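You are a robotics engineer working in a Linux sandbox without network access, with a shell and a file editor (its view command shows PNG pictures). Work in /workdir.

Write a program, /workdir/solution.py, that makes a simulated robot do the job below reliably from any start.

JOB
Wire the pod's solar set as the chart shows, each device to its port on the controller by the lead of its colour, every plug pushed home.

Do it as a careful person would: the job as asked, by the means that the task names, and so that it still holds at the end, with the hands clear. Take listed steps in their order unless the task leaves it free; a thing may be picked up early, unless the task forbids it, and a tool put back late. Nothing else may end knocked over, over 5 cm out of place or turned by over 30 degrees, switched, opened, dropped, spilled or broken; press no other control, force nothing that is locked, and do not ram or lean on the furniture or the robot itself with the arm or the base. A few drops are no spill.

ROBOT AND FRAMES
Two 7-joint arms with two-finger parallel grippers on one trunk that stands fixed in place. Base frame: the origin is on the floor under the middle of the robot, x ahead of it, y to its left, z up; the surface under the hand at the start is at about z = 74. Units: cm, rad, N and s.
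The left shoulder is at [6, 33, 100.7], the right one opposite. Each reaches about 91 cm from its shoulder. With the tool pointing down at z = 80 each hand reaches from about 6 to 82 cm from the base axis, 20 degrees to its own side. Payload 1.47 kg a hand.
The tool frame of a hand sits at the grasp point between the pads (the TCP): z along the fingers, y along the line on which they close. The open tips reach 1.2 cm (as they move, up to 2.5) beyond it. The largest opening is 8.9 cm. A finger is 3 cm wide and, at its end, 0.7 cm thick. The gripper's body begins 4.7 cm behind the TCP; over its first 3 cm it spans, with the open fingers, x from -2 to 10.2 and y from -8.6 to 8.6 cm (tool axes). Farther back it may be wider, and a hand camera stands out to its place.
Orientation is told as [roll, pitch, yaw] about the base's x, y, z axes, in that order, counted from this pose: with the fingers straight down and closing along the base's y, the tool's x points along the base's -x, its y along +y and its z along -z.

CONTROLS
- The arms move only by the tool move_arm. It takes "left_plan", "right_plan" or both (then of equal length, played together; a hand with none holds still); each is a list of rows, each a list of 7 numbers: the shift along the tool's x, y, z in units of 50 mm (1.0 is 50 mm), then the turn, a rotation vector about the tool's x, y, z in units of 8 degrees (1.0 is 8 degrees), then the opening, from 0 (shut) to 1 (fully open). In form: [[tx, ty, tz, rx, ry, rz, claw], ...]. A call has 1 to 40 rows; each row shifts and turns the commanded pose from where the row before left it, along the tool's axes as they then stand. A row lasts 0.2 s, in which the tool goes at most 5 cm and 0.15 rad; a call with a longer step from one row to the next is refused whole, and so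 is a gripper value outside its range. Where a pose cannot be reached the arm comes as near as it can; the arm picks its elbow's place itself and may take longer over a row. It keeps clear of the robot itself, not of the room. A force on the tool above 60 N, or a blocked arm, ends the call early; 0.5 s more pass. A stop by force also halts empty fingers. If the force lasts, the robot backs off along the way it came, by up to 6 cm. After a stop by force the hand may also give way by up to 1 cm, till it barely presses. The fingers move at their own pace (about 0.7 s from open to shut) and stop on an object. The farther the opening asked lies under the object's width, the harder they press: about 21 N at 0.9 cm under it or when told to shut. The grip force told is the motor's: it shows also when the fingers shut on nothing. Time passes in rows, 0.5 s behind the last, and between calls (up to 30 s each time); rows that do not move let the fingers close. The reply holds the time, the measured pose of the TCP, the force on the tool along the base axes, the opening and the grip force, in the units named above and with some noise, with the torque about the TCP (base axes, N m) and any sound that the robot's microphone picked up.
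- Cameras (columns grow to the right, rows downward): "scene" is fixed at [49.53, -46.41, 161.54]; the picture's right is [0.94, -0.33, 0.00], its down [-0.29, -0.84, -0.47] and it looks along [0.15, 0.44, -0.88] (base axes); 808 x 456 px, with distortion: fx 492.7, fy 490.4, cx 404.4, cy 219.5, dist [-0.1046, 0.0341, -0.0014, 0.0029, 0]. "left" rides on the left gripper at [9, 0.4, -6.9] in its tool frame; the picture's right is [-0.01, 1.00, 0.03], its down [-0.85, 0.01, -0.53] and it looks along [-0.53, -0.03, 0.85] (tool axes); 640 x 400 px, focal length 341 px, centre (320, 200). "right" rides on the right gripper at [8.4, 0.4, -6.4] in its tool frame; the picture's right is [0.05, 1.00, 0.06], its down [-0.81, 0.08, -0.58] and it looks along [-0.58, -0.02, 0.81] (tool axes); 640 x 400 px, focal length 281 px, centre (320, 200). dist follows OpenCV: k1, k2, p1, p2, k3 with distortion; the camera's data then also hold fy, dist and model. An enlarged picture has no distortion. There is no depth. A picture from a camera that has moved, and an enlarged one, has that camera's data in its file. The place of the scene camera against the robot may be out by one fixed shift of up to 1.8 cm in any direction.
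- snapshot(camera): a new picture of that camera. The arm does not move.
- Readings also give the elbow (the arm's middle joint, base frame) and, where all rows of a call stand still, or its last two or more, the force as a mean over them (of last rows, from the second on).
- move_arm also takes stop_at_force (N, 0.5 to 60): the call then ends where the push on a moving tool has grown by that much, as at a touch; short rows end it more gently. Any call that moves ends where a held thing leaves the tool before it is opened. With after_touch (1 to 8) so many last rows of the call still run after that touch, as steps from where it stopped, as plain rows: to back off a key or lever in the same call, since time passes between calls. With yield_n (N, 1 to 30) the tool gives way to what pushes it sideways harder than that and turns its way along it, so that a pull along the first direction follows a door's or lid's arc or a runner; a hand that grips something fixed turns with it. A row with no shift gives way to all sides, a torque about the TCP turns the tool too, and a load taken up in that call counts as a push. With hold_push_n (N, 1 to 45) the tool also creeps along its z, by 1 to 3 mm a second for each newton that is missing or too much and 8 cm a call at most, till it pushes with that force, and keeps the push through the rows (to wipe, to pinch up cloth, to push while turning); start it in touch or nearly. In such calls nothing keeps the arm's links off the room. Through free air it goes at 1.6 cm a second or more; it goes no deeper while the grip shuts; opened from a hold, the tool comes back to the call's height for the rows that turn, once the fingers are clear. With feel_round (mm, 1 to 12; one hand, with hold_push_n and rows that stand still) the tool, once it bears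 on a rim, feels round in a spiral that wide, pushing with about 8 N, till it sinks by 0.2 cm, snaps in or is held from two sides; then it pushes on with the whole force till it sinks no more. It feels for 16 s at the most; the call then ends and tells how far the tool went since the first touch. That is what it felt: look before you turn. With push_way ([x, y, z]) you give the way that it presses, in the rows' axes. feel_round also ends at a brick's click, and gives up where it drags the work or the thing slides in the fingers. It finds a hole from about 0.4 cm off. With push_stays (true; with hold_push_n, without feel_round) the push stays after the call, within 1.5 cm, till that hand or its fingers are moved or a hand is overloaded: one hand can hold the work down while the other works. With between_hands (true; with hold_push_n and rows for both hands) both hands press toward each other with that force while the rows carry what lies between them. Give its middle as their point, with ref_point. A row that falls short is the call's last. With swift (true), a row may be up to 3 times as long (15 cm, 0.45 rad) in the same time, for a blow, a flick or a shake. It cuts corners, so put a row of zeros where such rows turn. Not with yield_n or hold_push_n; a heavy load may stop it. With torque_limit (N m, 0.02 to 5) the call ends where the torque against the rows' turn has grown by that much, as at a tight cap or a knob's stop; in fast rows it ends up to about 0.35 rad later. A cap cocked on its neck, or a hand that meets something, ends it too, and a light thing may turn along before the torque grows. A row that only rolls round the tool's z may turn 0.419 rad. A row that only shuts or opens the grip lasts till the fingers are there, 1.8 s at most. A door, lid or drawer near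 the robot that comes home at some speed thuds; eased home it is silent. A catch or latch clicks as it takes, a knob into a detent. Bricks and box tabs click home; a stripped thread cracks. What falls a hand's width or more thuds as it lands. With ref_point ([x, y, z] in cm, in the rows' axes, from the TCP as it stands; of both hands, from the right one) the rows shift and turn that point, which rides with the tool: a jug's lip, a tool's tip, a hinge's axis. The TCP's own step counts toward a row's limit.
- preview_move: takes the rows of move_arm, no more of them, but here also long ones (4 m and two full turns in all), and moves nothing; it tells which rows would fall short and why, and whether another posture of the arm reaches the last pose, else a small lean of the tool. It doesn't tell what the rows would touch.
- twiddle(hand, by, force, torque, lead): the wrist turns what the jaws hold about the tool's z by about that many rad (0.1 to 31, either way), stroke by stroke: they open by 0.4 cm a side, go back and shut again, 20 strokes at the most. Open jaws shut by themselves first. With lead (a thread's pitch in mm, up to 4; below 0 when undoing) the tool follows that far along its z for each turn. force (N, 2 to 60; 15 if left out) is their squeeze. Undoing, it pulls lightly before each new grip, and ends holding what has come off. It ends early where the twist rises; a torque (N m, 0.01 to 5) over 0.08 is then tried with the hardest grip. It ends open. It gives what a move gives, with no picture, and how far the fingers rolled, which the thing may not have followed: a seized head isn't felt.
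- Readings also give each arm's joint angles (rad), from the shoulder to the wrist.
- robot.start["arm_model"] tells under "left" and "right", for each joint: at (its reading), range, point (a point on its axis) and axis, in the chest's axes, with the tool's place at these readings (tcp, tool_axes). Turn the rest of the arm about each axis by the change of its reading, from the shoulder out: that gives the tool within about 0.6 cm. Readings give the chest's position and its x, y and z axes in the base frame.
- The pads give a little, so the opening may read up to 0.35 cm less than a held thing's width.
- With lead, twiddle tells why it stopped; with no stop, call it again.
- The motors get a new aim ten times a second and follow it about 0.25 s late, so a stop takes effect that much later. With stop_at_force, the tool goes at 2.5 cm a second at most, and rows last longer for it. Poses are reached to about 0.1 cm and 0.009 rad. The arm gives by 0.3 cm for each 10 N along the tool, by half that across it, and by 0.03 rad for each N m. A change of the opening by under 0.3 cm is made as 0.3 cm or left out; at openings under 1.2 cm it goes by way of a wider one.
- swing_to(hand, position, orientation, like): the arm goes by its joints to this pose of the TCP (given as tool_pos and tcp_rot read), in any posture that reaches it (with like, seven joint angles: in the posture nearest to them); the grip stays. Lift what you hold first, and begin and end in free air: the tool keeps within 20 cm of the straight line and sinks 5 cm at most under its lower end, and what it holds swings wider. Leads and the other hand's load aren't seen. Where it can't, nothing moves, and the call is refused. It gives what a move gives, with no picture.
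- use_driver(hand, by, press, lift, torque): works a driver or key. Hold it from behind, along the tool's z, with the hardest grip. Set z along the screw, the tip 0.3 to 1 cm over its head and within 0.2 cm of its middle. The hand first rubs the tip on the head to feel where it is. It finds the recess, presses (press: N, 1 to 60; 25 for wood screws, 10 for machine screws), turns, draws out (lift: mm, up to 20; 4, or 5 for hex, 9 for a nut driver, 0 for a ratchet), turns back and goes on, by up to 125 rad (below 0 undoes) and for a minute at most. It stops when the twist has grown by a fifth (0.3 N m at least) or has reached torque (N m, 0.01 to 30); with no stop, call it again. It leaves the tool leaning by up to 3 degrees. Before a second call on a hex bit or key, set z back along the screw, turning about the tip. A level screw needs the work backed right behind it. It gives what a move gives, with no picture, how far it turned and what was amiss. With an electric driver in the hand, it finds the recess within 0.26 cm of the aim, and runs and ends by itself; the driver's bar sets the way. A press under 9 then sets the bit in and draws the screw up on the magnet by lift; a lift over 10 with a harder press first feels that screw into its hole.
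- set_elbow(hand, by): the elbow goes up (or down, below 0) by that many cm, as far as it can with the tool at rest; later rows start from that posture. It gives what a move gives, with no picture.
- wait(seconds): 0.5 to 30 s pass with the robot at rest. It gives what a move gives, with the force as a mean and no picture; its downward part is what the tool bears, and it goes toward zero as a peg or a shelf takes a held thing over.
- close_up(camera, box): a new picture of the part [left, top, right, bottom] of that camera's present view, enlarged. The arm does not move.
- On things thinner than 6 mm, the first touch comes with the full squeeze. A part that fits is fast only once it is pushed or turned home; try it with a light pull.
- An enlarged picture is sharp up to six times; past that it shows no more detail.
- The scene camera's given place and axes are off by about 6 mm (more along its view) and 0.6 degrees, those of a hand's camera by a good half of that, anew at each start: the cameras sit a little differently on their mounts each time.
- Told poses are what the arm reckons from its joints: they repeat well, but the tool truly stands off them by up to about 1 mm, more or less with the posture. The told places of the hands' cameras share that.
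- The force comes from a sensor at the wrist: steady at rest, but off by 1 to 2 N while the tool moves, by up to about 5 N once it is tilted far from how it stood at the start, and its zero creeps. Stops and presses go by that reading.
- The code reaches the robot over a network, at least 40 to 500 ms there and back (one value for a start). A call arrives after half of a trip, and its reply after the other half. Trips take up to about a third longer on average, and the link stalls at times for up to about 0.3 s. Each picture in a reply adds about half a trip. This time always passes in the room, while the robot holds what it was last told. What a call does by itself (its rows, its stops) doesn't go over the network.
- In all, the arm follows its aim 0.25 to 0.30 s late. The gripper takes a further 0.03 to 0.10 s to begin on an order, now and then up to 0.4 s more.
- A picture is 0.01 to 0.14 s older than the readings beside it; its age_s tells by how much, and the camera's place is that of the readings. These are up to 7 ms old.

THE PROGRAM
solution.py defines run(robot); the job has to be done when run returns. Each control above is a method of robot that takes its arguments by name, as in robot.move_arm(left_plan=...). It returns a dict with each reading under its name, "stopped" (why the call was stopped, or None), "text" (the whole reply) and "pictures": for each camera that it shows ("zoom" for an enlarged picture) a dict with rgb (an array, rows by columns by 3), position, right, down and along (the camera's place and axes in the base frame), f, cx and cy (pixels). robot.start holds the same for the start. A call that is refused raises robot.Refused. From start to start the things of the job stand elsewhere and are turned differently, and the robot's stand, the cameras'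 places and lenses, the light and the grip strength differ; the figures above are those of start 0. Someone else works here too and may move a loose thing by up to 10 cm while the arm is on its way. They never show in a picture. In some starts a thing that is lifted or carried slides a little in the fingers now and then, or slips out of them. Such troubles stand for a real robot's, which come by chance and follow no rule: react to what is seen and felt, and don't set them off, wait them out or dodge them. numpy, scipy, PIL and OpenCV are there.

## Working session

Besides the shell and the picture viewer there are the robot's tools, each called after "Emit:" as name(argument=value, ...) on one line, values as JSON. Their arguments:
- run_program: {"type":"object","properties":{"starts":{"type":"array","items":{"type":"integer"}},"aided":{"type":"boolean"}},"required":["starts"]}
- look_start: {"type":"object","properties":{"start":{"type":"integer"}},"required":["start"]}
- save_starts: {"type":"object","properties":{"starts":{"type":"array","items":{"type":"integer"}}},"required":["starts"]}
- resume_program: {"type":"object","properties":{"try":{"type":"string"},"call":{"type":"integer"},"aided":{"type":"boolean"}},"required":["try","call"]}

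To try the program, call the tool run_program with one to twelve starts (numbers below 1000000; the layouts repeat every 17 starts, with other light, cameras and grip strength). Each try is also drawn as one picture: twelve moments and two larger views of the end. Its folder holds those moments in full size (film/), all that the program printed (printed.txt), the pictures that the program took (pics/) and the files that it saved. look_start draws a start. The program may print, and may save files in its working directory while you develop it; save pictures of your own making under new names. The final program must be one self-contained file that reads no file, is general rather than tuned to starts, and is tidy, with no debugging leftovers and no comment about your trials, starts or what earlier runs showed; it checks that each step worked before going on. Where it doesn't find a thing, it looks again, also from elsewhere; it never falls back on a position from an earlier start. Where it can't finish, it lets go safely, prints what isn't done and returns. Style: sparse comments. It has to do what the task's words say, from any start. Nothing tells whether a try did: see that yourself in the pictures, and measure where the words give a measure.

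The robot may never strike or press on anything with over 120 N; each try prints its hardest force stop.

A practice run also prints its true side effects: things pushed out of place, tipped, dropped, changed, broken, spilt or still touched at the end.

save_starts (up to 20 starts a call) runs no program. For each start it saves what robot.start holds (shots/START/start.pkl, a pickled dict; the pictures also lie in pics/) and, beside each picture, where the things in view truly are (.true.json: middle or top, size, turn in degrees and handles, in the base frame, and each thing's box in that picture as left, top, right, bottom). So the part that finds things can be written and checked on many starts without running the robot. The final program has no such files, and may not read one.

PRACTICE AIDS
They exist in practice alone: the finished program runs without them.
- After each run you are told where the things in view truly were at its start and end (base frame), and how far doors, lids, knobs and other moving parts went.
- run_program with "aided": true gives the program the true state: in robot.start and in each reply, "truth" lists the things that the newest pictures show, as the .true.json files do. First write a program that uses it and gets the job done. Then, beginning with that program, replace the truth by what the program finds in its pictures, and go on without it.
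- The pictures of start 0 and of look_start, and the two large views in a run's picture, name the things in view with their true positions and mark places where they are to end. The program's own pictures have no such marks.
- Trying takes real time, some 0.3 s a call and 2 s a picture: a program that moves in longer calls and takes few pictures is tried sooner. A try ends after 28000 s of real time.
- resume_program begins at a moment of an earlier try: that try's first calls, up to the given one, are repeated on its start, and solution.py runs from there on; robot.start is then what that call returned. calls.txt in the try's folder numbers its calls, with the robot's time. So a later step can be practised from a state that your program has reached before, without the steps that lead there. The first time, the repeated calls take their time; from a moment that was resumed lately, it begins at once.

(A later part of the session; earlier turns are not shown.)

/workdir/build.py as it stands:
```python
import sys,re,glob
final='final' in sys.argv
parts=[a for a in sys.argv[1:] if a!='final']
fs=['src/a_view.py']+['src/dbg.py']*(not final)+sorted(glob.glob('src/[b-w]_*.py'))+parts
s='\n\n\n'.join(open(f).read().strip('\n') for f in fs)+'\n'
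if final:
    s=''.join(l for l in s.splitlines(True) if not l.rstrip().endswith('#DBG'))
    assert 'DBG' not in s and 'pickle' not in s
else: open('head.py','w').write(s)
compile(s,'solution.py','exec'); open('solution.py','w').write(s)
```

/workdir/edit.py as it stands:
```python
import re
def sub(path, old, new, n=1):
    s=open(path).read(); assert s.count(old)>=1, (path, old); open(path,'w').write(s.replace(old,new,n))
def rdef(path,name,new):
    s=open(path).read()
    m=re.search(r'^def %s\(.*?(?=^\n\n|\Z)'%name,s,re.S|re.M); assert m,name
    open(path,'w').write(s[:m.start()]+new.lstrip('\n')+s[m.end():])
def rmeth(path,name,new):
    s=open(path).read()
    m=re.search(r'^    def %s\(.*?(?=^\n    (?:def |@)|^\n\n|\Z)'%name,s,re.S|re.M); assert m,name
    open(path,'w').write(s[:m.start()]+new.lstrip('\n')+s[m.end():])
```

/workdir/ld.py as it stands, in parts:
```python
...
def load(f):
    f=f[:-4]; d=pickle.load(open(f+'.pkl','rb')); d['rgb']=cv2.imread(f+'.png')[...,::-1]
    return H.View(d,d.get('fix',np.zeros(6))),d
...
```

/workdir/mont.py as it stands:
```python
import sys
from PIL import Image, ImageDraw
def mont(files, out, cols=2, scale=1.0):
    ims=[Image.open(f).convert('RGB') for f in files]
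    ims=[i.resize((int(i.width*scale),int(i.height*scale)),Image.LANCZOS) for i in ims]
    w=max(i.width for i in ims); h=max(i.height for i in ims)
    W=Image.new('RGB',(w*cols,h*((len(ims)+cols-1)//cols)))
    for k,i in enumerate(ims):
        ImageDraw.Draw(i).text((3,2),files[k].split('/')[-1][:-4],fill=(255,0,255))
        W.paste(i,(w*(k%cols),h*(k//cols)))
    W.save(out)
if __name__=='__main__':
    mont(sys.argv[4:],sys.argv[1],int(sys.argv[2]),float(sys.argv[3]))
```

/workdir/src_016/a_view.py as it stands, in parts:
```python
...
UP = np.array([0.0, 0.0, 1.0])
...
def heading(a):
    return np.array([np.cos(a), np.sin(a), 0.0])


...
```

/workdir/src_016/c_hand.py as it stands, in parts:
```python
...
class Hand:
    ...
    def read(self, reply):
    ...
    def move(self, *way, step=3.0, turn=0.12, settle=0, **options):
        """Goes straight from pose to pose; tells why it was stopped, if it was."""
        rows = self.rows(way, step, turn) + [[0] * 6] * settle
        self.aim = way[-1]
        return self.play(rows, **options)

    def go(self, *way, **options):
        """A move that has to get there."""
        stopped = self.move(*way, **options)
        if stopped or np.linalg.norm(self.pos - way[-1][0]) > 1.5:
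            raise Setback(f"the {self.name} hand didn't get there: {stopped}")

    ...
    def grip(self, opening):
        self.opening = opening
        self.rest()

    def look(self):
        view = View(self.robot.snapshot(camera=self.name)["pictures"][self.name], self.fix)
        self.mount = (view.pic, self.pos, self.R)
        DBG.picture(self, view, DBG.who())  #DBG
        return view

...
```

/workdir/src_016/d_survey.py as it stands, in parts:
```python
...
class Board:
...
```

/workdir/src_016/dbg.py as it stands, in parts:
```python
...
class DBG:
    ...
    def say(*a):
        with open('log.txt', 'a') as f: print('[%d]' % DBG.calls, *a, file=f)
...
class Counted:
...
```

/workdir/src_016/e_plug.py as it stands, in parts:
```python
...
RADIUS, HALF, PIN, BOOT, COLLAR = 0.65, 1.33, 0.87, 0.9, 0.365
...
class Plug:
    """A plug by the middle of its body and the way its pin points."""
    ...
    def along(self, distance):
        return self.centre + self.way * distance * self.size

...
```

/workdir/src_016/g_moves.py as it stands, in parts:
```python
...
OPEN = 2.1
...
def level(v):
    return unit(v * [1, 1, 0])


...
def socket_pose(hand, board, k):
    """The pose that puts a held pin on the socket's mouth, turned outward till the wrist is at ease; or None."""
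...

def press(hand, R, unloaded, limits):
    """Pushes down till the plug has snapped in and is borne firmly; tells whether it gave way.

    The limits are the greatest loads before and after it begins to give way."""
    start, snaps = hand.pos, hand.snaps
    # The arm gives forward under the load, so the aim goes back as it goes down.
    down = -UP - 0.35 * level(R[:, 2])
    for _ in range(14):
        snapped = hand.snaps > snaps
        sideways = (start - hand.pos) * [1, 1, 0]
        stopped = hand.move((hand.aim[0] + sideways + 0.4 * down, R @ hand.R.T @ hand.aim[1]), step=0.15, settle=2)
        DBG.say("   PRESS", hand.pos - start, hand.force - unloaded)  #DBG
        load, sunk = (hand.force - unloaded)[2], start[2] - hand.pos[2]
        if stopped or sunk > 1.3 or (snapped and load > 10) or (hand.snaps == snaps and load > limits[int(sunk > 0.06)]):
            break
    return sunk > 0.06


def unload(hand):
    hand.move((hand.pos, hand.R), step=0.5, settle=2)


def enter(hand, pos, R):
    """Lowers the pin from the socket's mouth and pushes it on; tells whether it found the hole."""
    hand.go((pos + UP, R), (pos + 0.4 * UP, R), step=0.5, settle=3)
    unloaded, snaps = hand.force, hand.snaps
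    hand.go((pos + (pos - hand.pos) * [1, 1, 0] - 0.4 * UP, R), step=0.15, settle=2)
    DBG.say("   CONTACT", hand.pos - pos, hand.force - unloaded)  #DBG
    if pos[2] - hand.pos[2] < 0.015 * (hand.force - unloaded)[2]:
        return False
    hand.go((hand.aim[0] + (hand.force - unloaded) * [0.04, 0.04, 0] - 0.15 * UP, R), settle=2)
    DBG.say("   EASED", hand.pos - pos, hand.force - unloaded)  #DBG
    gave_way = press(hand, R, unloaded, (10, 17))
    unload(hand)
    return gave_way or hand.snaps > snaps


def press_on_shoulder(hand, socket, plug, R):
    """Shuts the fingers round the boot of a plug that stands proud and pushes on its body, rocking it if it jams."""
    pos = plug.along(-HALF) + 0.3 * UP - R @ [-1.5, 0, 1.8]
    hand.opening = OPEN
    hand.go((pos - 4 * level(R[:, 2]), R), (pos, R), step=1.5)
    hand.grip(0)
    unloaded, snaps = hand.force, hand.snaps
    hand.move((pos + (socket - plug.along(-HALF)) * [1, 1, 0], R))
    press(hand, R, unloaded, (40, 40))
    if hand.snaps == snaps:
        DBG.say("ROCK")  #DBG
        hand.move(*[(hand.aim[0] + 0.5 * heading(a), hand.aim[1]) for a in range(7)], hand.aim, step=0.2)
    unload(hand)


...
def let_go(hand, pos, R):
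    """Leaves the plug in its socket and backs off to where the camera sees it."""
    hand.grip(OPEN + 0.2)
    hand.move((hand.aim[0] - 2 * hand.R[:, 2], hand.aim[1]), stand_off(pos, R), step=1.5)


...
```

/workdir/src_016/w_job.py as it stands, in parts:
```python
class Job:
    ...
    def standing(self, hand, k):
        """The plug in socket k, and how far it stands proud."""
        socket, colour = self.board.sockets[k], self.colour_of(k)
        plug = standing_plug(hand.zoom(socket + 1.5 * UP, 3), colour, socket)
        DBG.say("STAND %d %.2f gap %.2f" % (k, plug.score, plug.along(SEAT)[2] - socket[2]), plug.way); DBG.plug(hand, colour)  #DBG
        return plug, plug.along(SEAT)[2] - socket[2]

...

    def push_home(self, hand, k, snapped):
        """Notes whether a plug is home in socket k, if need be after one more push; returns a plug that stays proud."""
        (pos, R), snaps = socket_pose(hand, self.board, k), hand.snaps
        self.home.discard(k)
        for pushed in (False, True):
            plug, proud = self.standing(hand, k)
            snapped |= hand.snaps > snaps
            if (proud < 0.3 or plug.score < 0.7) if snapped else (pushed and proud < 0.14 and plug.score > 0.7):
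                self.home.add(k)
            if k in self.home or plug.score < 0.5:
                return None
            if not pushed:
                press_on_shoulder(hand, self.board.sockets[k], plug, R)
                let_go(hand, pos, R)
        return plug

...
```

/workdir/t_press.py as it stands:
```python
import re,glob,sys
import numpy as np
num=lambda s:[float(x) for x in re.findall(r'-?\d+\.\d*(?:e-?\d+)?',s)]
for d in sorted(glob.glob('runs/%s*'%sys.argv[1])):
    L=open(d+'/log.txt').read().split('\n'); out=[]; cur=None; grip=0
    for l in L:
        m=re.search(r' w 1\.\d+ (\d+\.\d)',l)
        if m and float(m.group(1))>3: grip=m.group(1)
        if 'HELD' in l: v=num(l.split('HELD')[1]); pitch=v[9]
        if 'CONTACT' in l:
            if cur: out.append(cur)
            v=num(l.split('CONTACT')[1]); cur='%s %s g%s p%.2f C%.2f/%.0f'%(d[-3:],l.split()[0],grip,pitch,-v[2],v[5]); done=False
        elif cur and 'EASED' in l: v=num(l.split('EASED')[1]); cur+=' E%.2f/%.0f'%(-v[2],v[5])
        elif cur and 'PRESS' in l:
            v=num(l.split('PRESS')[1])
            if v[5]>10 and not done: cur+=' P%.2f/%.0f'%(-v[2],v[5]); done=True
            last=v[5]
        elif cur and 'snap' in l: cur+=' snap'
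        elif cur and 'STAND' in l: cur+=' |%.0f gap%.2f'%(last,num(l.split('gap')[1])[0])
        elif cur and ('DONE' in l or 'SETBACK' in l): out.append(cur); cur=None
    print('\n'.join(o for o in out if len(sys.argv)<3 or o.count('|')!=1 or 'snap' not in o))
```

View /workdir/v/a.png

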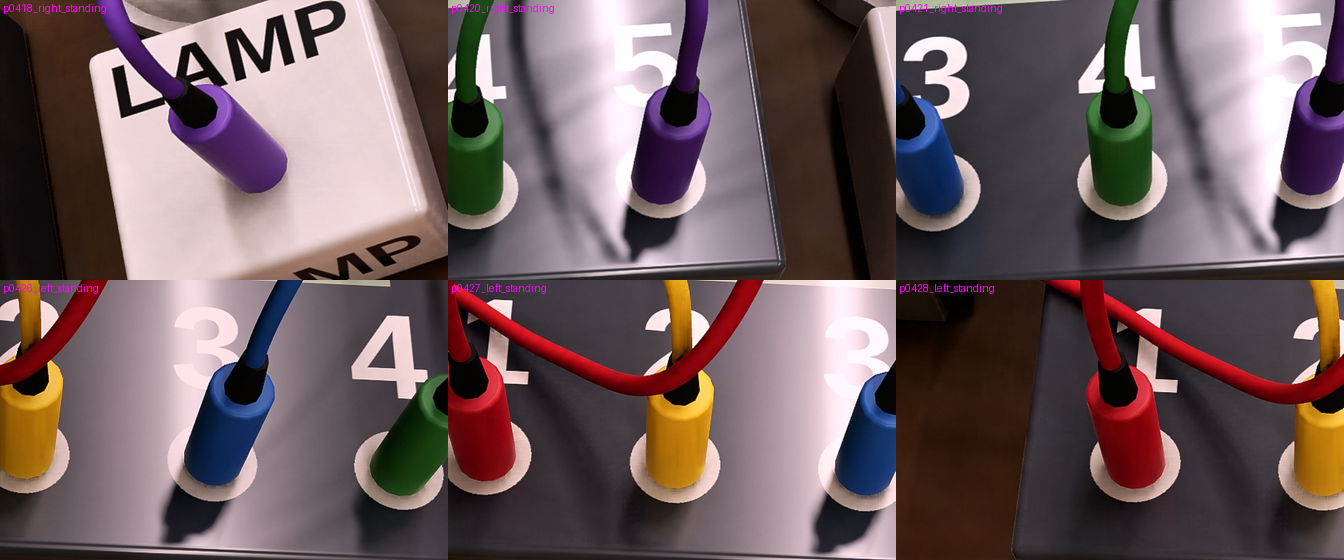

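```bash
cd /workdir && cat > t_err.py <<'EOF'
import re,glob,sys
import numpy as np
np.set_printoptions(precision=2,suppress=True,linewidth=200)
num=lambda s:np.array([float(x) for x in re.findall(r'-?\d+\.\d*(?:e-?\d+)?',s)])
for d in sorted(glob.glob('runs/%s*'%sys.argv[1])):
    L=open(d+'/log.txt').read().split('\n'); E=[];S=[];X=[]
    for i,l in enumerate(L):
        if 'HELD' in l and 'in tool' in L[i+1]:
            v=num(l.split('HELD')[1]); t=num(L[i+1].split('in tool')[1]); e=v[1:4]+v[4:7]-t
            E.append([e@[.174,0,.985],e[1],e@[.985,0,-.174],v[9],np.linalg.norm(v[4:7]),v[0]])
        if 'EASED' in l: X.append(num(l.split('EASED')[1])[:2])
    E=np.array(E); print(d[-3:],'fwd',E[:,0].min().round(2),E[:,0].max().round(2),'up',E[:,2].min().round(2),E[:,2].max().round(2),'pitch',E[:,3].min(),E[:,3].max(),'shift %.2f score %.2f'%(E[:,4].max(),E[:,5].min()),'eased',np.min(X,0),np.max(X,0))
EOF
python3 t_err.py 016; python3 t_press.py 016 x | cut -c1-100
cat > src/x_exp2.py <<'EOF'
def resume(robot, d):
    import glob
    robot = Counted(robot); job = Job(robot)
    job.board = Board(pickle.load(open(d + '/sockets.pkl', 'rb'))); Plug.size = job.board.size
    job.wiring = {"red": (6, 0), "yellow": (5, 1), "blue": (8, 2), "green": (9, 3), "purple": (7, 4)}
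    pickle.dump(job.board.sockets, open("sockets.pkl", "wb"))
    for h in job.hands:
        h.fix = pickle.load(open(sorted(glob.glob(d + '/*_%s_looseplugs.pkl' % h.name))[0], 'rb'))['fix']; h.look()
    return job
def run(robot):
    job = resume(robot, '/workdir/runs/016_start112')
    DBG.colour = 'blue'
    print(job.push_home(job.hands[0], 2, False), job.home)
EOF
ls runs/016_start112 | sed 's/p[0-9]*_//' | sort | uniq -c | grep pkl; python3 build.py src/x_exp2.py
```

```text
103 fwd -0.12 0.11 up -0.18 0.21 pitch -0.02 0.01 shift 0.25 score 0.67 eased [-0.07 -0.04] [0.07 0.04]
104 fwd -0.01 0.14 up -0.16 0.03 pitch -0.03 -0.0 shift 0.13 score 0.83 eased [-0.03 -0.19] [0.05 0.03]
105 fwd -0.03 0.1 up -0.24 -0.03 pitch -0.02 0.01 shift 0.14 score 0.85 eased [-0.01 -0.09] [0.15 0.  ]
107 fwd -0.05 0.13 up -0.33 0.01 pitch -0.08 0.16 shift 0.34 score 0.83 eased [-0.09 -0.12] [0.09 0.05]
108 fwd -0.08 0.19 up -0.2 -0.0 pitch -0.04 0.01 shift 0.19 score 0.80 eased [ 0.   -0.16] [0.07 0.07]
109 fwd -0.02 0.11 up -0.29 -0.07 pitch -0.02 0.03 shift 0.13 score 0.66 eased [-0.07 -0.26] [0.11 0.04]
110 fwd -0.01 0.2 up -0.26 -0.08 pitch -0.07 -0.0 shift 0.18 score 0.82 eased [ 0.01 -0.15] [0.16 0.05]
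112 fwd -0.07 0.1 up -0.4 -0.01 pitch -0.08 0.01 shift 0.22 score 0.63 eased [-0.03 -0.16] [ 0.15 -0.01]
113 fwd -0.01 0.16 up -0.19 0.11 pitch -0.02 0.01 shift 0.16 score 0.78 eased [-0.05 -0.09] [0.1  0.01]
114 fwd 0.02 0.19 up -0.21 0.15 pitch -0.11 -0.0 shift 0.14 score 0.78 eased [-0.04 -0.13] [0.04 0.05]
116 fwd 0.02 0.14 up -0.19 0.01 pitch -0.14 0.1 shift 0.17 score 0.87 eased [ 0.   -0.11] [0.12 0.04]
118 fwd 0.04 0.16 up -0.12 0.04 pitch -0.07 0.01 shift 0.20 score 0.78 eased [-0.01 -0.12] [0.07 0.04]


105 [123] g28.2 p-0.02 C0.25/3 E0.32/4 P0.21/11 |19 gap0.47 snap |23 gap0.08
105 [215] g27.8 p0.01 C0.26/4 E0.30/4 P0.22/10 |18 gap0.37 snap |21 gap-0.00
105 [265] g28.3 p-0.01 C0.27/2 E0.33/4 P0.26/13 |19 gap0.41 snap |26 gap0.06
105 [309] g27.2 p-0.02 C0.26/3 E0.34/6 P0.11/10 |17 gap0.61 snap |24 gap0.08
105 [356] g27.9 p-0.02 C0.37/2 E0.44/4 P0.25/12 |20 gap0.34 snap |24 gap-0.01
105 [400] g27.6 p-0.02 C0.30/2 E0.40/4 P0.33/14 |18 gap0.35 snap |22 gap-0.03
105 [480] g27.9 p-0.02 C0.24/4 E0.28/5 P0.09/10 |17 gap0.52 snap |25 gap0.08
107 [135] g26.2 p-0.01 C0.10/5 E0.11/7 P0.01/14
108 [138] g19.5 p-0.01 C0.30/4 E0.31/4 P0.23/10 |18 gap0.43 snap |24 gap0.03
109 [96] g27.6 p0.03 C0.32/1 E0.43/4 P0.19/11 |19 gap0.42 snap |22 gap0.01
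109 [155] g28.0 p-0.00 C0.24/4 E0.29/5 P0.22/14 |19 gap0.51 snap |23 gap0.12
109 [197] g27.6 p-0.01 C0.29/3 E0.37/5 P0.21/13 |17 gap0.51 snap |24 gap0.06
109 [245] g27.6 p-0.02 C0.26/2 E0.34/4 P0.27/14 |17 gap0.37 snap |22 gap-0.03
109 [287] g27.8 p-0.01 C0.33/2 E0.41/4 P0.20/12 |20 gap0.39 snap |20 gap0.02
109 [347] g28.3 p0.00 C0.18/5 E0.18/6 P-0.00/12
109 [422] g27.6 p-0.02 C0.28/3 E0.36/5 P0.23/13 |18 gap0.34 snap |20 gap0.01
109 [463] g28.3 p-0.00 C0.24/2 E0.32/4 P0.20/10 |18 gap0.44 snap |21 gap-0.00

112 [321] g26.8 p-0.01 C0.37/0 E0.45/3 P0.29/13 |18 gap0.65 snap |16 gap0.09
113 [65] g28.0 p-0.01 C0.27/2 E0.39/4 P0.15/12 |19 gap0.40 snap |26 gap0.04
113 [239] g27.5 p-0.02 C0.28/2 E0.36/4 P0.23/11 |19 gap0.40 snap |23 gap0.03
113 [294] g27.7 p-0.01 C0.30/1 E0.41/3 P0.16/10 |21 gap0.43 snap |21 gap0.02
113 [344] g28.0 p-0.01 C0.22/3 E0.30/5 P0.20/12 |20 gap0.37 snap |25 gap-0.01
113 [388] g28.5 p-0.02 C0.24/3 E0.29/4 P0.18/12 |19 gap0.39 snap |25 gap-0.00
113 [438] g27.5 p-0.02 C0.29/1 E0.37/3 P0.30/14 |18 gap0.44 snap |22 gap0.05
113 [482] g28.2 p-0.02 C0.29/3 E0.32/3 P0.16/11 |18 gap0.44 snap |21 gap0.05
114 [203] g24.9 p-0.11 C0.14/4 E0.17/6 P0.17/12 |18 gap0.25 snap |12 gap0.05


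      6 left_examine.pkl
      1 left_findcontroller.pkl
      5 left_lineup.pkl
      6 left_lookclosely.pkl
     10 left_looseplugs.pkl
      1 left_pinch.pkl
     11 left_standing.pkl
      7 left_survey.pkl
      9 right_examine.pkl
      5 right_lineup.pkl
      6 right_lookclosely.pkl
     10 right_looseplugs.pkl
      1 right_pinch.pkl
      1 right_readchart.pkl
     10 right_standing.pkl
      7 right_survey.pkl
     10 scene_done.pkl
      1 scene_end.pkl
      5 scene_hoist.pkl
      5 scene_over.pkl
      1 sockets.pkl
```

Emit:
resume_program(try="016_start112", call=106, aided=true)

```text
start 112: the program crashed; ended at 172 s after 0 calls; force stops 0; side effects: none; picture: runs/017_start112/film.png
truly, at the start (base frame, cm): yellow lead middle [44.8, -8.6, 73.5]; yellow plug middle [42.0, 14.6, 73.9], turned 172.0 degrees; yellow plug middle [48.8, -31.6, 73.9], turned -8.0 degrees; red lead middle [60.7, 15.9, 73.6]; red plug middle [61.1, 39.8, 73.9], turned -180.0 degrees; red plug middle [63.1, -7.9, 74.3], turned 12.0 degrees; purple lead middle [54.2, 10.2, 73.5]; purple plug middle [57.2, 33.6, 73.9], turned 163.0 degrees; purple plug middle [59.4, -12.4, 73.9], turned 31.0 degrees; blue lead middle [61.1, -7.0, 73.6]; blue plug middle [63.1, 16.9, 73.9], turned -8.0 degrees; blue plug middle [59.5, -31.0, 73.9], turned 174.0 degrees; green lead middle [62.3, 7.3, 73.5]; green plug middle [62.7, 31.3, 73.9], turned 171.0 degrees; green plug middle [63.3, -16.7, 73.9], turned 0.0 degrees; firewood log middle [44.2, -51.2, 85.2], turned 48.0 degrees
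truly, at the end (base frame, cm): yellow lead middle [44.8, -8.6, 73.5]; yellow plug middle [42.0, 14.6, 73.9], turned 172.0 degrees; yellow plug middle [48.8, -31.6, 73.9], turned -8.0 degrees; red lead middle [62.6, 15.6, 73.8]; red plug middle [62.1, 39.6, 73.9], turned 179.0 degrees; red plug middle [63.5, -8.4, 73.9], turned -4.0 degrees; purple lead middle [54.2, 10.2, 73.5]; purple plug middle [57.1, 33.6, 73.9], turned 152.0 degrees; purple plug middle [59.3, -12.5, 73.9], turned -167.0 degrees; blue lead middle [73.7, -12.3, 83.6]; blue plug middle [67.4, 1.8, 78.7], turned -13.0 degrees; blue plug middle [67.6, -25.4, 78.5], turned 152.0 degrees; green lead middle [62.1, 7.2, 73.5]; green plug middle [62.6, 31.2, 73.9], turned 151.0 degrees; green plug middle [63.2, -16.8, 73.9], turned 164.0 degrees; firewood log middle [44.2, -51.2, 85.2], turned 48.0 degrees
Traceback (most recent call last):
  File "solution.py", line 1371, in run
    job = resume(robot, '/workdir/runs/016_start112')
  File "solution.py", line 1363, in resume
    robot = Counted(robot); job = Job(robot)
                                  ~~~^^^^^^^
  File "solution.py", line 1018, in __init__
    self.hands = [Hand(robot, name) for name in SIDE]
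                  ~~~~^^^^^^^^^^^^^
  File "solution.py", line 222, in __init__
    self.mount = (robot.start["pictures"][name], self.pos, self.R)
                  ~~~~~~~~~~~~~~~~~~~~~~~^^^^^^
KeyError: 'left'
```

```bash
cd /workdir && python3 - <<'EOF'
from edit import *
sub('src/c_hand.py','''        self.mount = (robot.start["pictures"][name], self.pos, self.R)
''','''        self.mount = (robot.snapshot(camera=name)["pictures"][name], self.pos, self.R)
''')
sub('src/c_hand.py','''        self.mount = (view.pic, self.pos, self.R)
''','')
EOF
python3 build.py src/x_exp2.py
```

```text
(no output)
```

Emit:
resume_program(try="016_start112", call=106, aided=true)

```text
start 112: the program ran to its end; ended at 206 s after 23 calls; force stops 0; side effects: none; picture: runs/018_start112/film.png
truly, at the start (base frame, cm): yellow lead middle [44.8, -8.6, 73.5]; yellow plug middle [42.0, 14.6, 73.9], turned 172.0 degrees; yellow plug middle [48.8, -31.6, 73.9], turned -8.0 degrees; red lead middle [60.7, 15.9, 73.6]; red plug middle [61.1, 39.8, 73.9], turned -180.0 degrees; red plug middle [63.1, -7.9, 74.3], turned 12.0 degrees; purple lead middle [54.2, 10.2, 73.5]; purple plug middle [57.2, 33.6, 73.9], turned 163.0 degrees; purple plug middle [59.4, -12.4, 73.9], turned 31.0 degrees; blue lead middle [61.1, -7.0, 73.6]; blue plug middle [63.1, 16.9, 73.9], turned -8.0 degrees; blue plug middle [59.5, -31.0, 73.9], turned 174.0 degrees; green lead middle [62.3, 7.3, 73.5]; green plug middle [62.7, 31.3, 73.9], turned 171.0 degrees; green plug middle [63.3, -16.7, 73.9], turned 0.0 degrees; firewood log middle [44.2, -51.2, 85.2], turned 48.0 degrees
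truly, at the end (base frame, cm): yellow lead middle [44.8, -8.6, 73.5]; yellow plug middle [48.8, -31.6, 73.9], turned -8.0 degrees; red lead middle [62.6, 15.6, 73.8]; red plug middle [62.1, 39.6, 73.9], turned 179.0 degrees; red plug middle [63.5, -8.4, 73.9], turned -4.0 degrees; purple lead middle [54.2, 10.2, 73.5]; purple plug middle [57.1, 33.6, 73.9], turned 152.0 degrees; purple plug middle [59.3, -12.5, 73.9], turned -167.0 degrees; blue lead middle [74.1, -12.6, 83.4]; blue plug middle [67.5, 1.7, 78.6], turned -15.0 degrees; blue plug middle [67.6, -25.4, 78.5], turned 152.0 degrees; green lead middle [62.1, 7.2, 73.5]; green plug middle [62.6, 31.2, 73.9], turned 151.0 degrees; green plug middle [63.2, -16.8, 73.9], turned 164.0 degrees; firewood log middle [44.2, -51.2, 85.2], turned 48.0 degrees; wiring chart middle [99.5, -2.8, 87.0], turned -87.0 degrees
None {2}
```

```bash
cd /workdir && ./seg 018_start112 0 100 | grep -v " L \[" | cut -c1-110
```

```text
[1]  R [ 38.38 -26.05 107.03] [-0.1 39.9] F [0.3 1.3 0.2] w 2.24 0.1
[5] STAND 2 1.00 gap 0.16 [ 0.04 -0.01 -1.  ]
[5]    TRUE [67.4, 1.8, 78.7] tilt 2 [76.3, 81.0] in tool [-0.33  0.12  8.12]
[7]    TRUE [67.4, 1.7, 78.7] tilt 2 [76.3, 81.0] in tool [-3.06  0.04  2.19]
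[8]    TRUE [67.4, 1.8, 78.7] tilt 1 [76.3, 81.0] in tool [-3.08 -0.04  2.1 ]
[9]    TRUE [67.4, 1.8, 78.7] tilt 1 [76.3, 81.0] in tool [-3.09  0.01  2.04]
[9]    PRESS [ 0.05  0.02 -0.01] [-1.3 -0.9  5.3]
[10]    TRUE [67.4, 1.8, 78.6] tilt 1 [76.3, 80.9] in tool [-3.14  0.05  2.03]
[10]    PRESS [ 0.05  0.05 -0.07] [-0.5 -0.4  9.1]
[11]    TRUE [67.4, 1.8, 78.5] tilt 0 [76.2, 80.9] in tool [-3.18 -0.01  2.07]
[11]    PRESS [ 0.03  0.01 -0.12] [-0.7  0.4 12.7]
[12]    TRUE [67.4, 1.8, 78.5] tilt 0 [76.2, 80.9] in tool [-3.16 -0.02  2.06]
[12]    PRESS [ 0.03  0.   -0.14] [ 0.3  0.3 16.8]
[13]    TRUE [67.4, 1.8, 78.5] tilt 0 [76.2, 80.9] in tool [-3.02 -0.03  2.08]
[13]    PRESS [ 0.   -0.02 -0.27] [ 1.8  0.2 19.3]
[14]    TRUE [67.4, 1.8, 78.5] tilt 0 [76.2, 80.9] in tool [-3.01 -0.03  2.07]
[14]    PRESS [-0.01 -0.02 -0.29] [ 0.8  0.9 24.1]
[15]    TRUE [67.4, 1.8, 78.5] tilt 0 [76.2, 80.9] in tool [-3.   -0.04  2.06]
[15]    PRESS [-0.01 -0.01 -0.31] [-0.2  2.6 28.9]
[16]    TRUE [67.4, 1.8, 78.5] tilt 0 [76.2, 80.9] in tool [-3.   -0.04  2.07]
[16]    PRESS [ 0.   -0.02 -0.3 ] [ 0.7  2.4 33.2]
[17]    TRUE [67.4, 1.8, 78.5] tilt 0 [76.2, 80.9] in tool [-2.99 -0.03  2.06]
[17]    PRESS [ 0.   -0.02 -0.31] [-0.4  3.2 38.2]
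[18]      > stopped in row 5 (left hand): the arm was blocked; the commanded pose is now the measured one
[18]    TRUE [67.5, 1.8, 78.5] tilt 1 [76.2, 80.9] in tool [-2.99 -0.03  2.11]
[18]    PRESS [ 0.04 -0.03 -0.31] [-3.1  0.2  3.2]
[18] ROCK
[19]    TRUE [67.5, 1.7, 78.6] tilt 3 [76.2, 80.9] in tool [-3.08  0.02  1.97]
[20]    TRUE [67.5, 1.7, 78.6] tilt 3 [76.2, 81.0] in tool [-3.08  0.01  1.99]
[23] STAND 2 1.00 gap 0.11 [-0.02  0.02 -1.  ]
[23]    TRUE [67.5, 1.7, 78.6] tilt 3 [76.2, 81.0] in tool [-0.32  0.07  8.37]
```

```bash
cd /workdir && cat > t_home.py <<'EOF'
import re,glob,sys
import numpy as np
num=lambda s:np.array([float(x) for x in re.findall(r'-?\d+\.?\d*',s)])
for d in sorted(glob.glob('runs/%s*'%sys.argv[1])):
    L=open(d+'/log.txt').read().split('\n'); Z={}
    for i,l in enumerate(L):
        if 'STAND' in l and 'TRUE' in L[i+1]:
            v=num(L[i+1].split('TRUE')[1]); Z.setdefault(int(l.split()[2]),[]).append(((v[2]+v[4]+v[5])/3,int(v[3])))
    m=min(z[-1][0] for z in Z.values())
    print(d[-3:],' '.join('%s%d/%d'%('>'*(len(Z[k])-2),round(100*(Z[k][-1][0]-m)),Z[k][-1][1])+('' if Z[k][-1]==Z[k][-2] else '(%d/%d)'%(round(100*(Z[k][-2][0]-m)),Z[k][-2][1])) for k in sorted(Z)))
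EOF
python3 t_home.py 016
```

```text
103 0/1 0/0 0/1 0/0 0/0 0/0(0/1) 3/2(3/3) 0/0 0/0 0/1(0/2)
104 0/1 0/0(0/1) 0/0 0/1 0/0 0/0 0/1(0/2) 0/0 0/0 0/0
105 >0/1 >0/0 >0/1(0/2) >0/1 >0/2 0/0 >0/1 0/1 0/1 >0/1
107 0/2 0/0(0/1) 3/0(0/1) 0/1 0/1 0/0 3/0(0/1) 0/1 3/0(0/1) 0/1
108 3/2 3/0(3/1) >0/1 0/0 0/0(0/1) 0/0 0/0(0/1) 0/1 3/0(7/0) 3/1
109 0/1 >3/0(0/1) >0/1 >0/1(0/2) >0/1 >0/0(0/1) 0/0 >0/0(0/1) 3/0(0/1) >0/1(0/2)
110 0/0 0/0 0/0(0/1) 0/0(0/1) 0/0 0/0(0/1) 0/0 0/0 0/0 0/0
112 >3/1 7/0(3/2) 13/1(13/2) 3/1 3/1 0/0 7/0 0/0 0/0 0/1
113 >0/2 0/0 0/0(0/1) >0/1 >0/0 0/0 >0/1(3/2) >0/1(3/2) >0/0 >0/1(3/3)
114 7/1 >7/1 0/0 0/0 0/0 3/0(3/1) 10/1(7/1) 0/0 0/0 0/0
116 0/1 0/0 0/0 0/1 0/0 0/0 0/0(0/1) 0/1 3/1(3/2) 0/0(0/1)
118 0/0 3/1(3/0) 3/0 3/1 3/0 0/0 3/0(3/1) 0/0 3/0(3/1) 3/1
```

```bash
cd /workdir && python3 - <<'EOF'
from edit import *
g='src/g_moves.py'; w='src/w_job.py'
rdef(g,'press','''
def press(hand, R, unloaded, limits):
    """Pushes straight down on a plug, and tells whether it gave way.

    The limits are the greatest loads before it gives way, before it snaps in, and after that."""
    start, snaps = hand.pos, hand.snaps
    # The arm gives forward under the load, so the aim goes back as it goes down.
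    down = -UP - 0.35 * level(R[:, 2])
    for _ in range(14):
        sideways = (start - hand.pos) * [1, 1, 0]
        stopped = hand.move((hand.aim[0] + sideways + 0.4 * down, R @ hand.R.T @ hand.aim[1]), step=0.15, settle=2)
        DBG.say("   PRESS", hand.pos - start, hand.force - unloaded)  #DBG
        load, sunk = (hand.force - unloaded)[2], start[2] - hand.pos[2]
        if stopped or sunk > 1.3 or load > limits[2 if hand.snaps > snaps else int(sunk > 0.06)]:
            break
    return sunk > 0.06
''')
sub(g,'(10, 17))','(10, 17, 5))')
rdef(g,'press_on_shoulder','''
def press_on_shoulder(hand, socket, plug, R, snapped):
    """Shuts the fingers round the boot of a standing plug and pushes on its body, rocking it if it jams."""
    pos = plug.along(-HALF) + 0.3 * UP - R @ [-1.5, 0, 1.8]
    hand.opening = OPEN
    hand.go((pos - 4 * level(R[:, 2]), R), (pos, R), step=1.5)
    hand.grip(0)
    unloaded, snaps = hand.force, hand.snaps
    if not snapped:
        hand.move((pos + (socket - plug.along(-HALF)) * [1, 1, 0], R))
    press(hand, R, unloaded, (18, 18, 18) if snapped else (33, 33, 18))
    if not snapped and hand.snaps == snaps:
        DBG.say("ROCK")  #DBG
        hand.move(*[(hand.aim[0] + 0.5 * heading(a), hand.aim[1]) for a in range(7)], hand.aim, step=0.2)
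    unload(hand)
''')
rmeth(w,'push_home','''
    def push_home(self, hand, k, snapped):
        """Gives the plug in socket k a firm push and notes whether it is home; returns it if it stays proud."""
        (pos, R), socket, snaps = socket_pose(hand, self.board, k), self.board.sockets[k], hand.snaps
        self.home.discard(k)
        plug, proud = self.standing(hand, k)
        if plug.score > 0.5:
            press_on_shoulder(hand, socket, plug, R, snapped and proud < 0.3)
            let_go(hand, pos, R)
            plug, proud = self.standing(hand, k)
        clear = plug.score > 0.7
        if (proud < 0.3 or not clear) if snapped or hand.snaps > snaps else (proud < 0.12 and clear):
            self.home.add(k)
        return plug if k not in self.home and plug.score > 0.5 else None
''')
EOF
python3 build.py; K="CLOSE|PLAN|TUG|PINCH|SETBACK|DONE" ./sm 016_start105 | grep -B5 -A9 SETBACK;  K="CLOSE|PLAN|TUG|PINCH|SETBACK|DONE" ./sm 016_start108 | grep -B5 -A12 SETBACK
```

```text
[74] DONE blue 8
[85] CLOSE blue [49.67 -7.5 73.9 ] [-0.88 0.47 -0.09] 0.96 front 17.8
[85] PLAN right 2 crowded 0
[85] TUG [0. 0. 2.09] 1.9 roll 0.00 [-2.97 0.14 -0.07]
[87] PINCH [0.01 0.01 0.66] [-0. 0. -0.]
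[89] SETBACK the fingers closed on nothing
[100] CLOSE blue [49.61 -6.65 73.86] [-0.75 0.65 -0.06] 0.96 front 17.8
[100] PLAN right 2 crowded 1
[100] TUG [1. -0. 2.14] 1.9 roll 0.00 [-2.42 -0.96 -0.02]
[102] PINCH [0.02 0.05 0.11] [-0. 0. -0.]
[111] CLOSE blue [47.05 -7.69 73.78] [-0.76 0.65 0. ] 0.99 front 20.4
[111] PLAN right 2 1
[145] DONE blue 2
[156] CLOSE yellow [54.71 8.61 73.84] [0.7 0.72 -0. ] 0.99 front 12.8
[156] PLAN left 5 crowded 0
[382] DONE red 0
[393] CLOSE purple [62.04 -15.69 74.85] [0.09 -1. -0.02] 0.91 front 4.0
[393] PLAN right 7 crowded 0
[393] TUG [0. 0.1 2.18] 2.0 roll 0.30 [-4.08 -1.62 -0.01]
[395] PINCH [-0.04 -0.02 0.64] [-0.7 0.04 -0. ]
[397] SETBACK the fingers closed on nothing
[409] CLOSE purple [62.3 -15.63 74.95] [-0.03 -1. -0.05] 0.87 front 3.8
[409] PLAN right 7 crowded 1
[409] TUG [-0. 0.37 2.17] 2.0 roll 0.30 [-4.34 -1.68 -0.1 ]
[411] PINCH [0. -0.03 0.65] [-0.7 0.04 -0. ]
[413] SETBACK the fingers closed on nothing
[425] CLOSE purple [60.48 32.48 74.79] [-0.14 0.99 -0. ] 1.00 front 8.6
[425] PLAN left 4 outlying 2
[425] TUG [1. -0. 2.21] 2.0 roll 0.00 [-1.46 -9.27 0.05]
[427] PINCH [0.05 0.05 -0. ] [-0. 0. -0.]
[436] CLOSE purple [58.95 23.24 74.81] [-0.14 0.99 -0. ] 1.00 front 9.6
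[436] PLAN left 4 2
[462] DONE purple 4
[472] CLOSE purple [48.24 9.39 74.78] [-0.54 0.84 -0. ] 0.99 front 19.4
[472] PLAN right 7 0
[494] DONE purple 7
```

```bash
cd /workdir && python3 mont.py v/a.png 3 0.8 runs/016_start105/p0085*.png runs/016_start105/p0088*.png runs/016_start105/p0100*.png runs/016_start108/p0393*.png runs/016_start108/p0396*.png runs/016_start108/p0409*.png; grep -hE "TUG|PINCH" runs/016_*/log.txt | sed 's/  */ /g; s/\[ /[/g' | paste - - | cut -c1-150;  grep -h TOUCH runs/016_*/log.txt | awk '{print $NF}' | tr -d ']' | sort -n | awk 'NR%8==1{printf "%s ",$1} END{print $1}'
```

```text
[148] TUG [0. 0. 2.17] 1.9 roll 0.00 [-2.7 1.71 0.01]	[150] PINCH [-0.05 0.01 0.06] [-0. -0. -0.]
[256] TUG [0. 0. 2.24] 1.9 roll 0.00 [-0.35 -6.31 0.08]	[258] PINCH [-0. -0.04 -0.03] [-0. -0. -0.]
[227] TUG [0. 0. 1.65] 1.9 roll 0.00 [-4.37 -1.42 -0.51]	[229] PINCH [0.05 0.02 0.11] [-0. 0. -0.]
[85] TUG [0. 0. 2.09] 1.9 roll 0.00 [-2.97 0.14 -0.07]	[87] PINCH [0.01 0.01 0.66] [-0. 0. -0.]
[100] TUG [1. -0. 2.14] 1.9 roll 0.00 [-2.42 -0.96 -0.02]	[102] PINCH [0.02 0.05 0.11] [-0. 0. -0.]
[156] TUG [0. 0. 2.15] 1.9 roll 0.00 [1.8 1.74 -0.01]	[158] PINCH [-0. -0. 0.05] [-0. 0. -0.]
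[49] TUG [0. 0. 2.19] 2.0 roll 0.00 [-3.62 5.03 0.03]	[51] PINCH [-0.03 -0.03 0.08] [-0. 0. -0.]
[63] TUG [0. 0. 2.17] 2.0 roll 0.00 [-1.39 -21.69 0.01]	[65] PINCH [0.04 0. 0.06] [-0. 0. -0.]
[115] TUG [0. 0. 1.69] 2.0 roll 0.00 [-6.09 -1.16 -0.47]	[117] PINCH [0.09 0.05 0.3 ] [-0. 0. -0.]
[314] TUG [-0. 0.02 2.25] 2.0 roll -0.25 [-5.67 2.69 0.09]	[316] PINCH [0. -0.01 0.26] [-0.18 0.01 -0. ]
[393] TUG [0. 0.1 2.18] 2.0 roll 0.30 [-4.08 -1.62 -0.01]	[395] PINCH [-0.04 -0.02 0.64] [-0.7 0.04 -0. ]
[409] TUG [-0. 0.37 2.17] 2.0 roll 0.30 [-4.34 -1.68 -0.1 ]	[411] PINCH [0. -0.03 0.65] [-0.7 0.04 -0. ]
[425] TUG [1. -0. 2.21] 2.0 roll 0.00 [-1.46 -9.27 0.05]	[427] PINCH [0.05 0.05 -0. ] [-0. 0. -0.]
[129] TUG [0. 0. 2.12] 1.9 roll 0.00 [2.43 1.07 -0.04]	[131] PINCH [-0.01 0.07 0.21] [-0. -0. -0.]
[319] TUG [0. 0. 2.27] 1.9 roll 0.00 [-2.04 -3.29 0.11]	[321] PINCH [-0.05 -0.06 0.03] [-0. -0. -0.]
[48] TUG [-0. -0.02 2.21] 1.9 roll 0.28 [-3.26 4. 0.05]	[50] PINCH [0.06 0.06 0.2 ] [-0.32 -0.03 -0. ]
[98] TUG [0. 0. 1.99] 1.9 roll 0.00 [-4.28 0.03 -0.17]	[100] PINCH [-0.05 0.03 0.13] [-0. -0. -0.]
[176] TUG [0. 0. 1.95] 1.9 roll 0.00 [-2.4 -0.75 -0.21]	[178] PINCH [0.02 0. 0.11] [-0. -0. -0.]
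[219] TUG [0. 0.11 2.11] 1.9 roll 0.30 [-3.87 -2.31 -0.08]	[221] PINCH [-0.04 0.01 0.63] [-0.74 -0.06 -0. ]
[184] TUG [-0. -0.02 2.22] 2.0 roll 0.30 [-3.65 -2.78 0.07]	[186] PINCH [-0.03 -0.01 0.02] [-0.62 -0. -0. ]
[261] TUG [0. 0. 2.23] 2.0 roll 0.00 [-8.25 -6.13 0.07]	[263] PINCH [0.01 0.05 0.05] [-0. -0. -0.]
[166] TUG [0. 0. 1.95] 1.9 roll 0.00 [-2.48 -0.58 -0.21]	[168] PINCH [-0.01 0.01 0.01] [-0. -0. -0.]
[180] TUG [0. 0. 2.13] 1.9 roll 0.00 [-2.5 0.41 -0.03]	[182] PINCH [0.03 -0.02 -0.03] [-0. -0. -0.]
[271] TUG [0. 0. 1.93] 1.9 roll 0.00 [-2.6 0.27 -0.23]	[273] PINCH [0.02 0.02 0.1 ] [-0. -0. -0.]
[91] TUG [0. 0. 2.07] 1.8 roll 0.00 [-1.99 3.43 -0.09]	[93] PINCH [0. -0.04 0.12] [-0. 0. -0.]
[134] TUG [0. 0. 2.14] 1.8 roll 0.00 [-3.74 4.44 -0.02]	[136] PINCH [0. 0.09 0.15] [-0. 0. -0.]
[178] TUG [0. 0. 2.2] 1.8 roll 0.00 [2.51 -0.66 0.04]	[180] PINCH [0.04 0.05 0.16] [-0. 0. -0.]
[268] TUG [0. 0. 2.15] 1.8 roll 0.00 [-8.49 -3.16 -0.01]	[270] PINCH [0.04 0.01 0.12] [-0. 0. -0.]
[346] TUG [0. 0. 2.3] 1.8 roll 0.00 [-2.64 0.2 0.14]	[348] PINCH [-0.02 0. 0.16] [-0. 0. -0.]
[251] TUG [1. 0. 2.23] 2.0 roll 0.00 [-5.4 -7.14 0.07]	[253] PINCH [-0.03 -0. 0.02] [-0. -0. -0.]
[149] TUG [0. 0. 1.88] 1.9 roll 0.00 [-6.1 0.18 -0.28]	[151] PINCH [0.02 -0.05 0.14] [-0. -0. -0.]
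[257] TUG [-1. 0. 2.18] 1.9 roll -0.09 [-2.92 -4.05 0.02]	[259] PINCH [0.07 -0.02 0.01] [-0.01 -0. -0. ]
[304] TUG [-1.8 -0. 2.16] 1.9 roll 0.00 [0.85 -3.26 -0. ]	[306] PINCH [0.02 -0.01 0.07] [-0. -0. -0.]
-0.07   0.04 0.05 0.06 0.06 0.07 0.08 0.08 0.09 0.11 0.12 0.12 0.14 0.17
```

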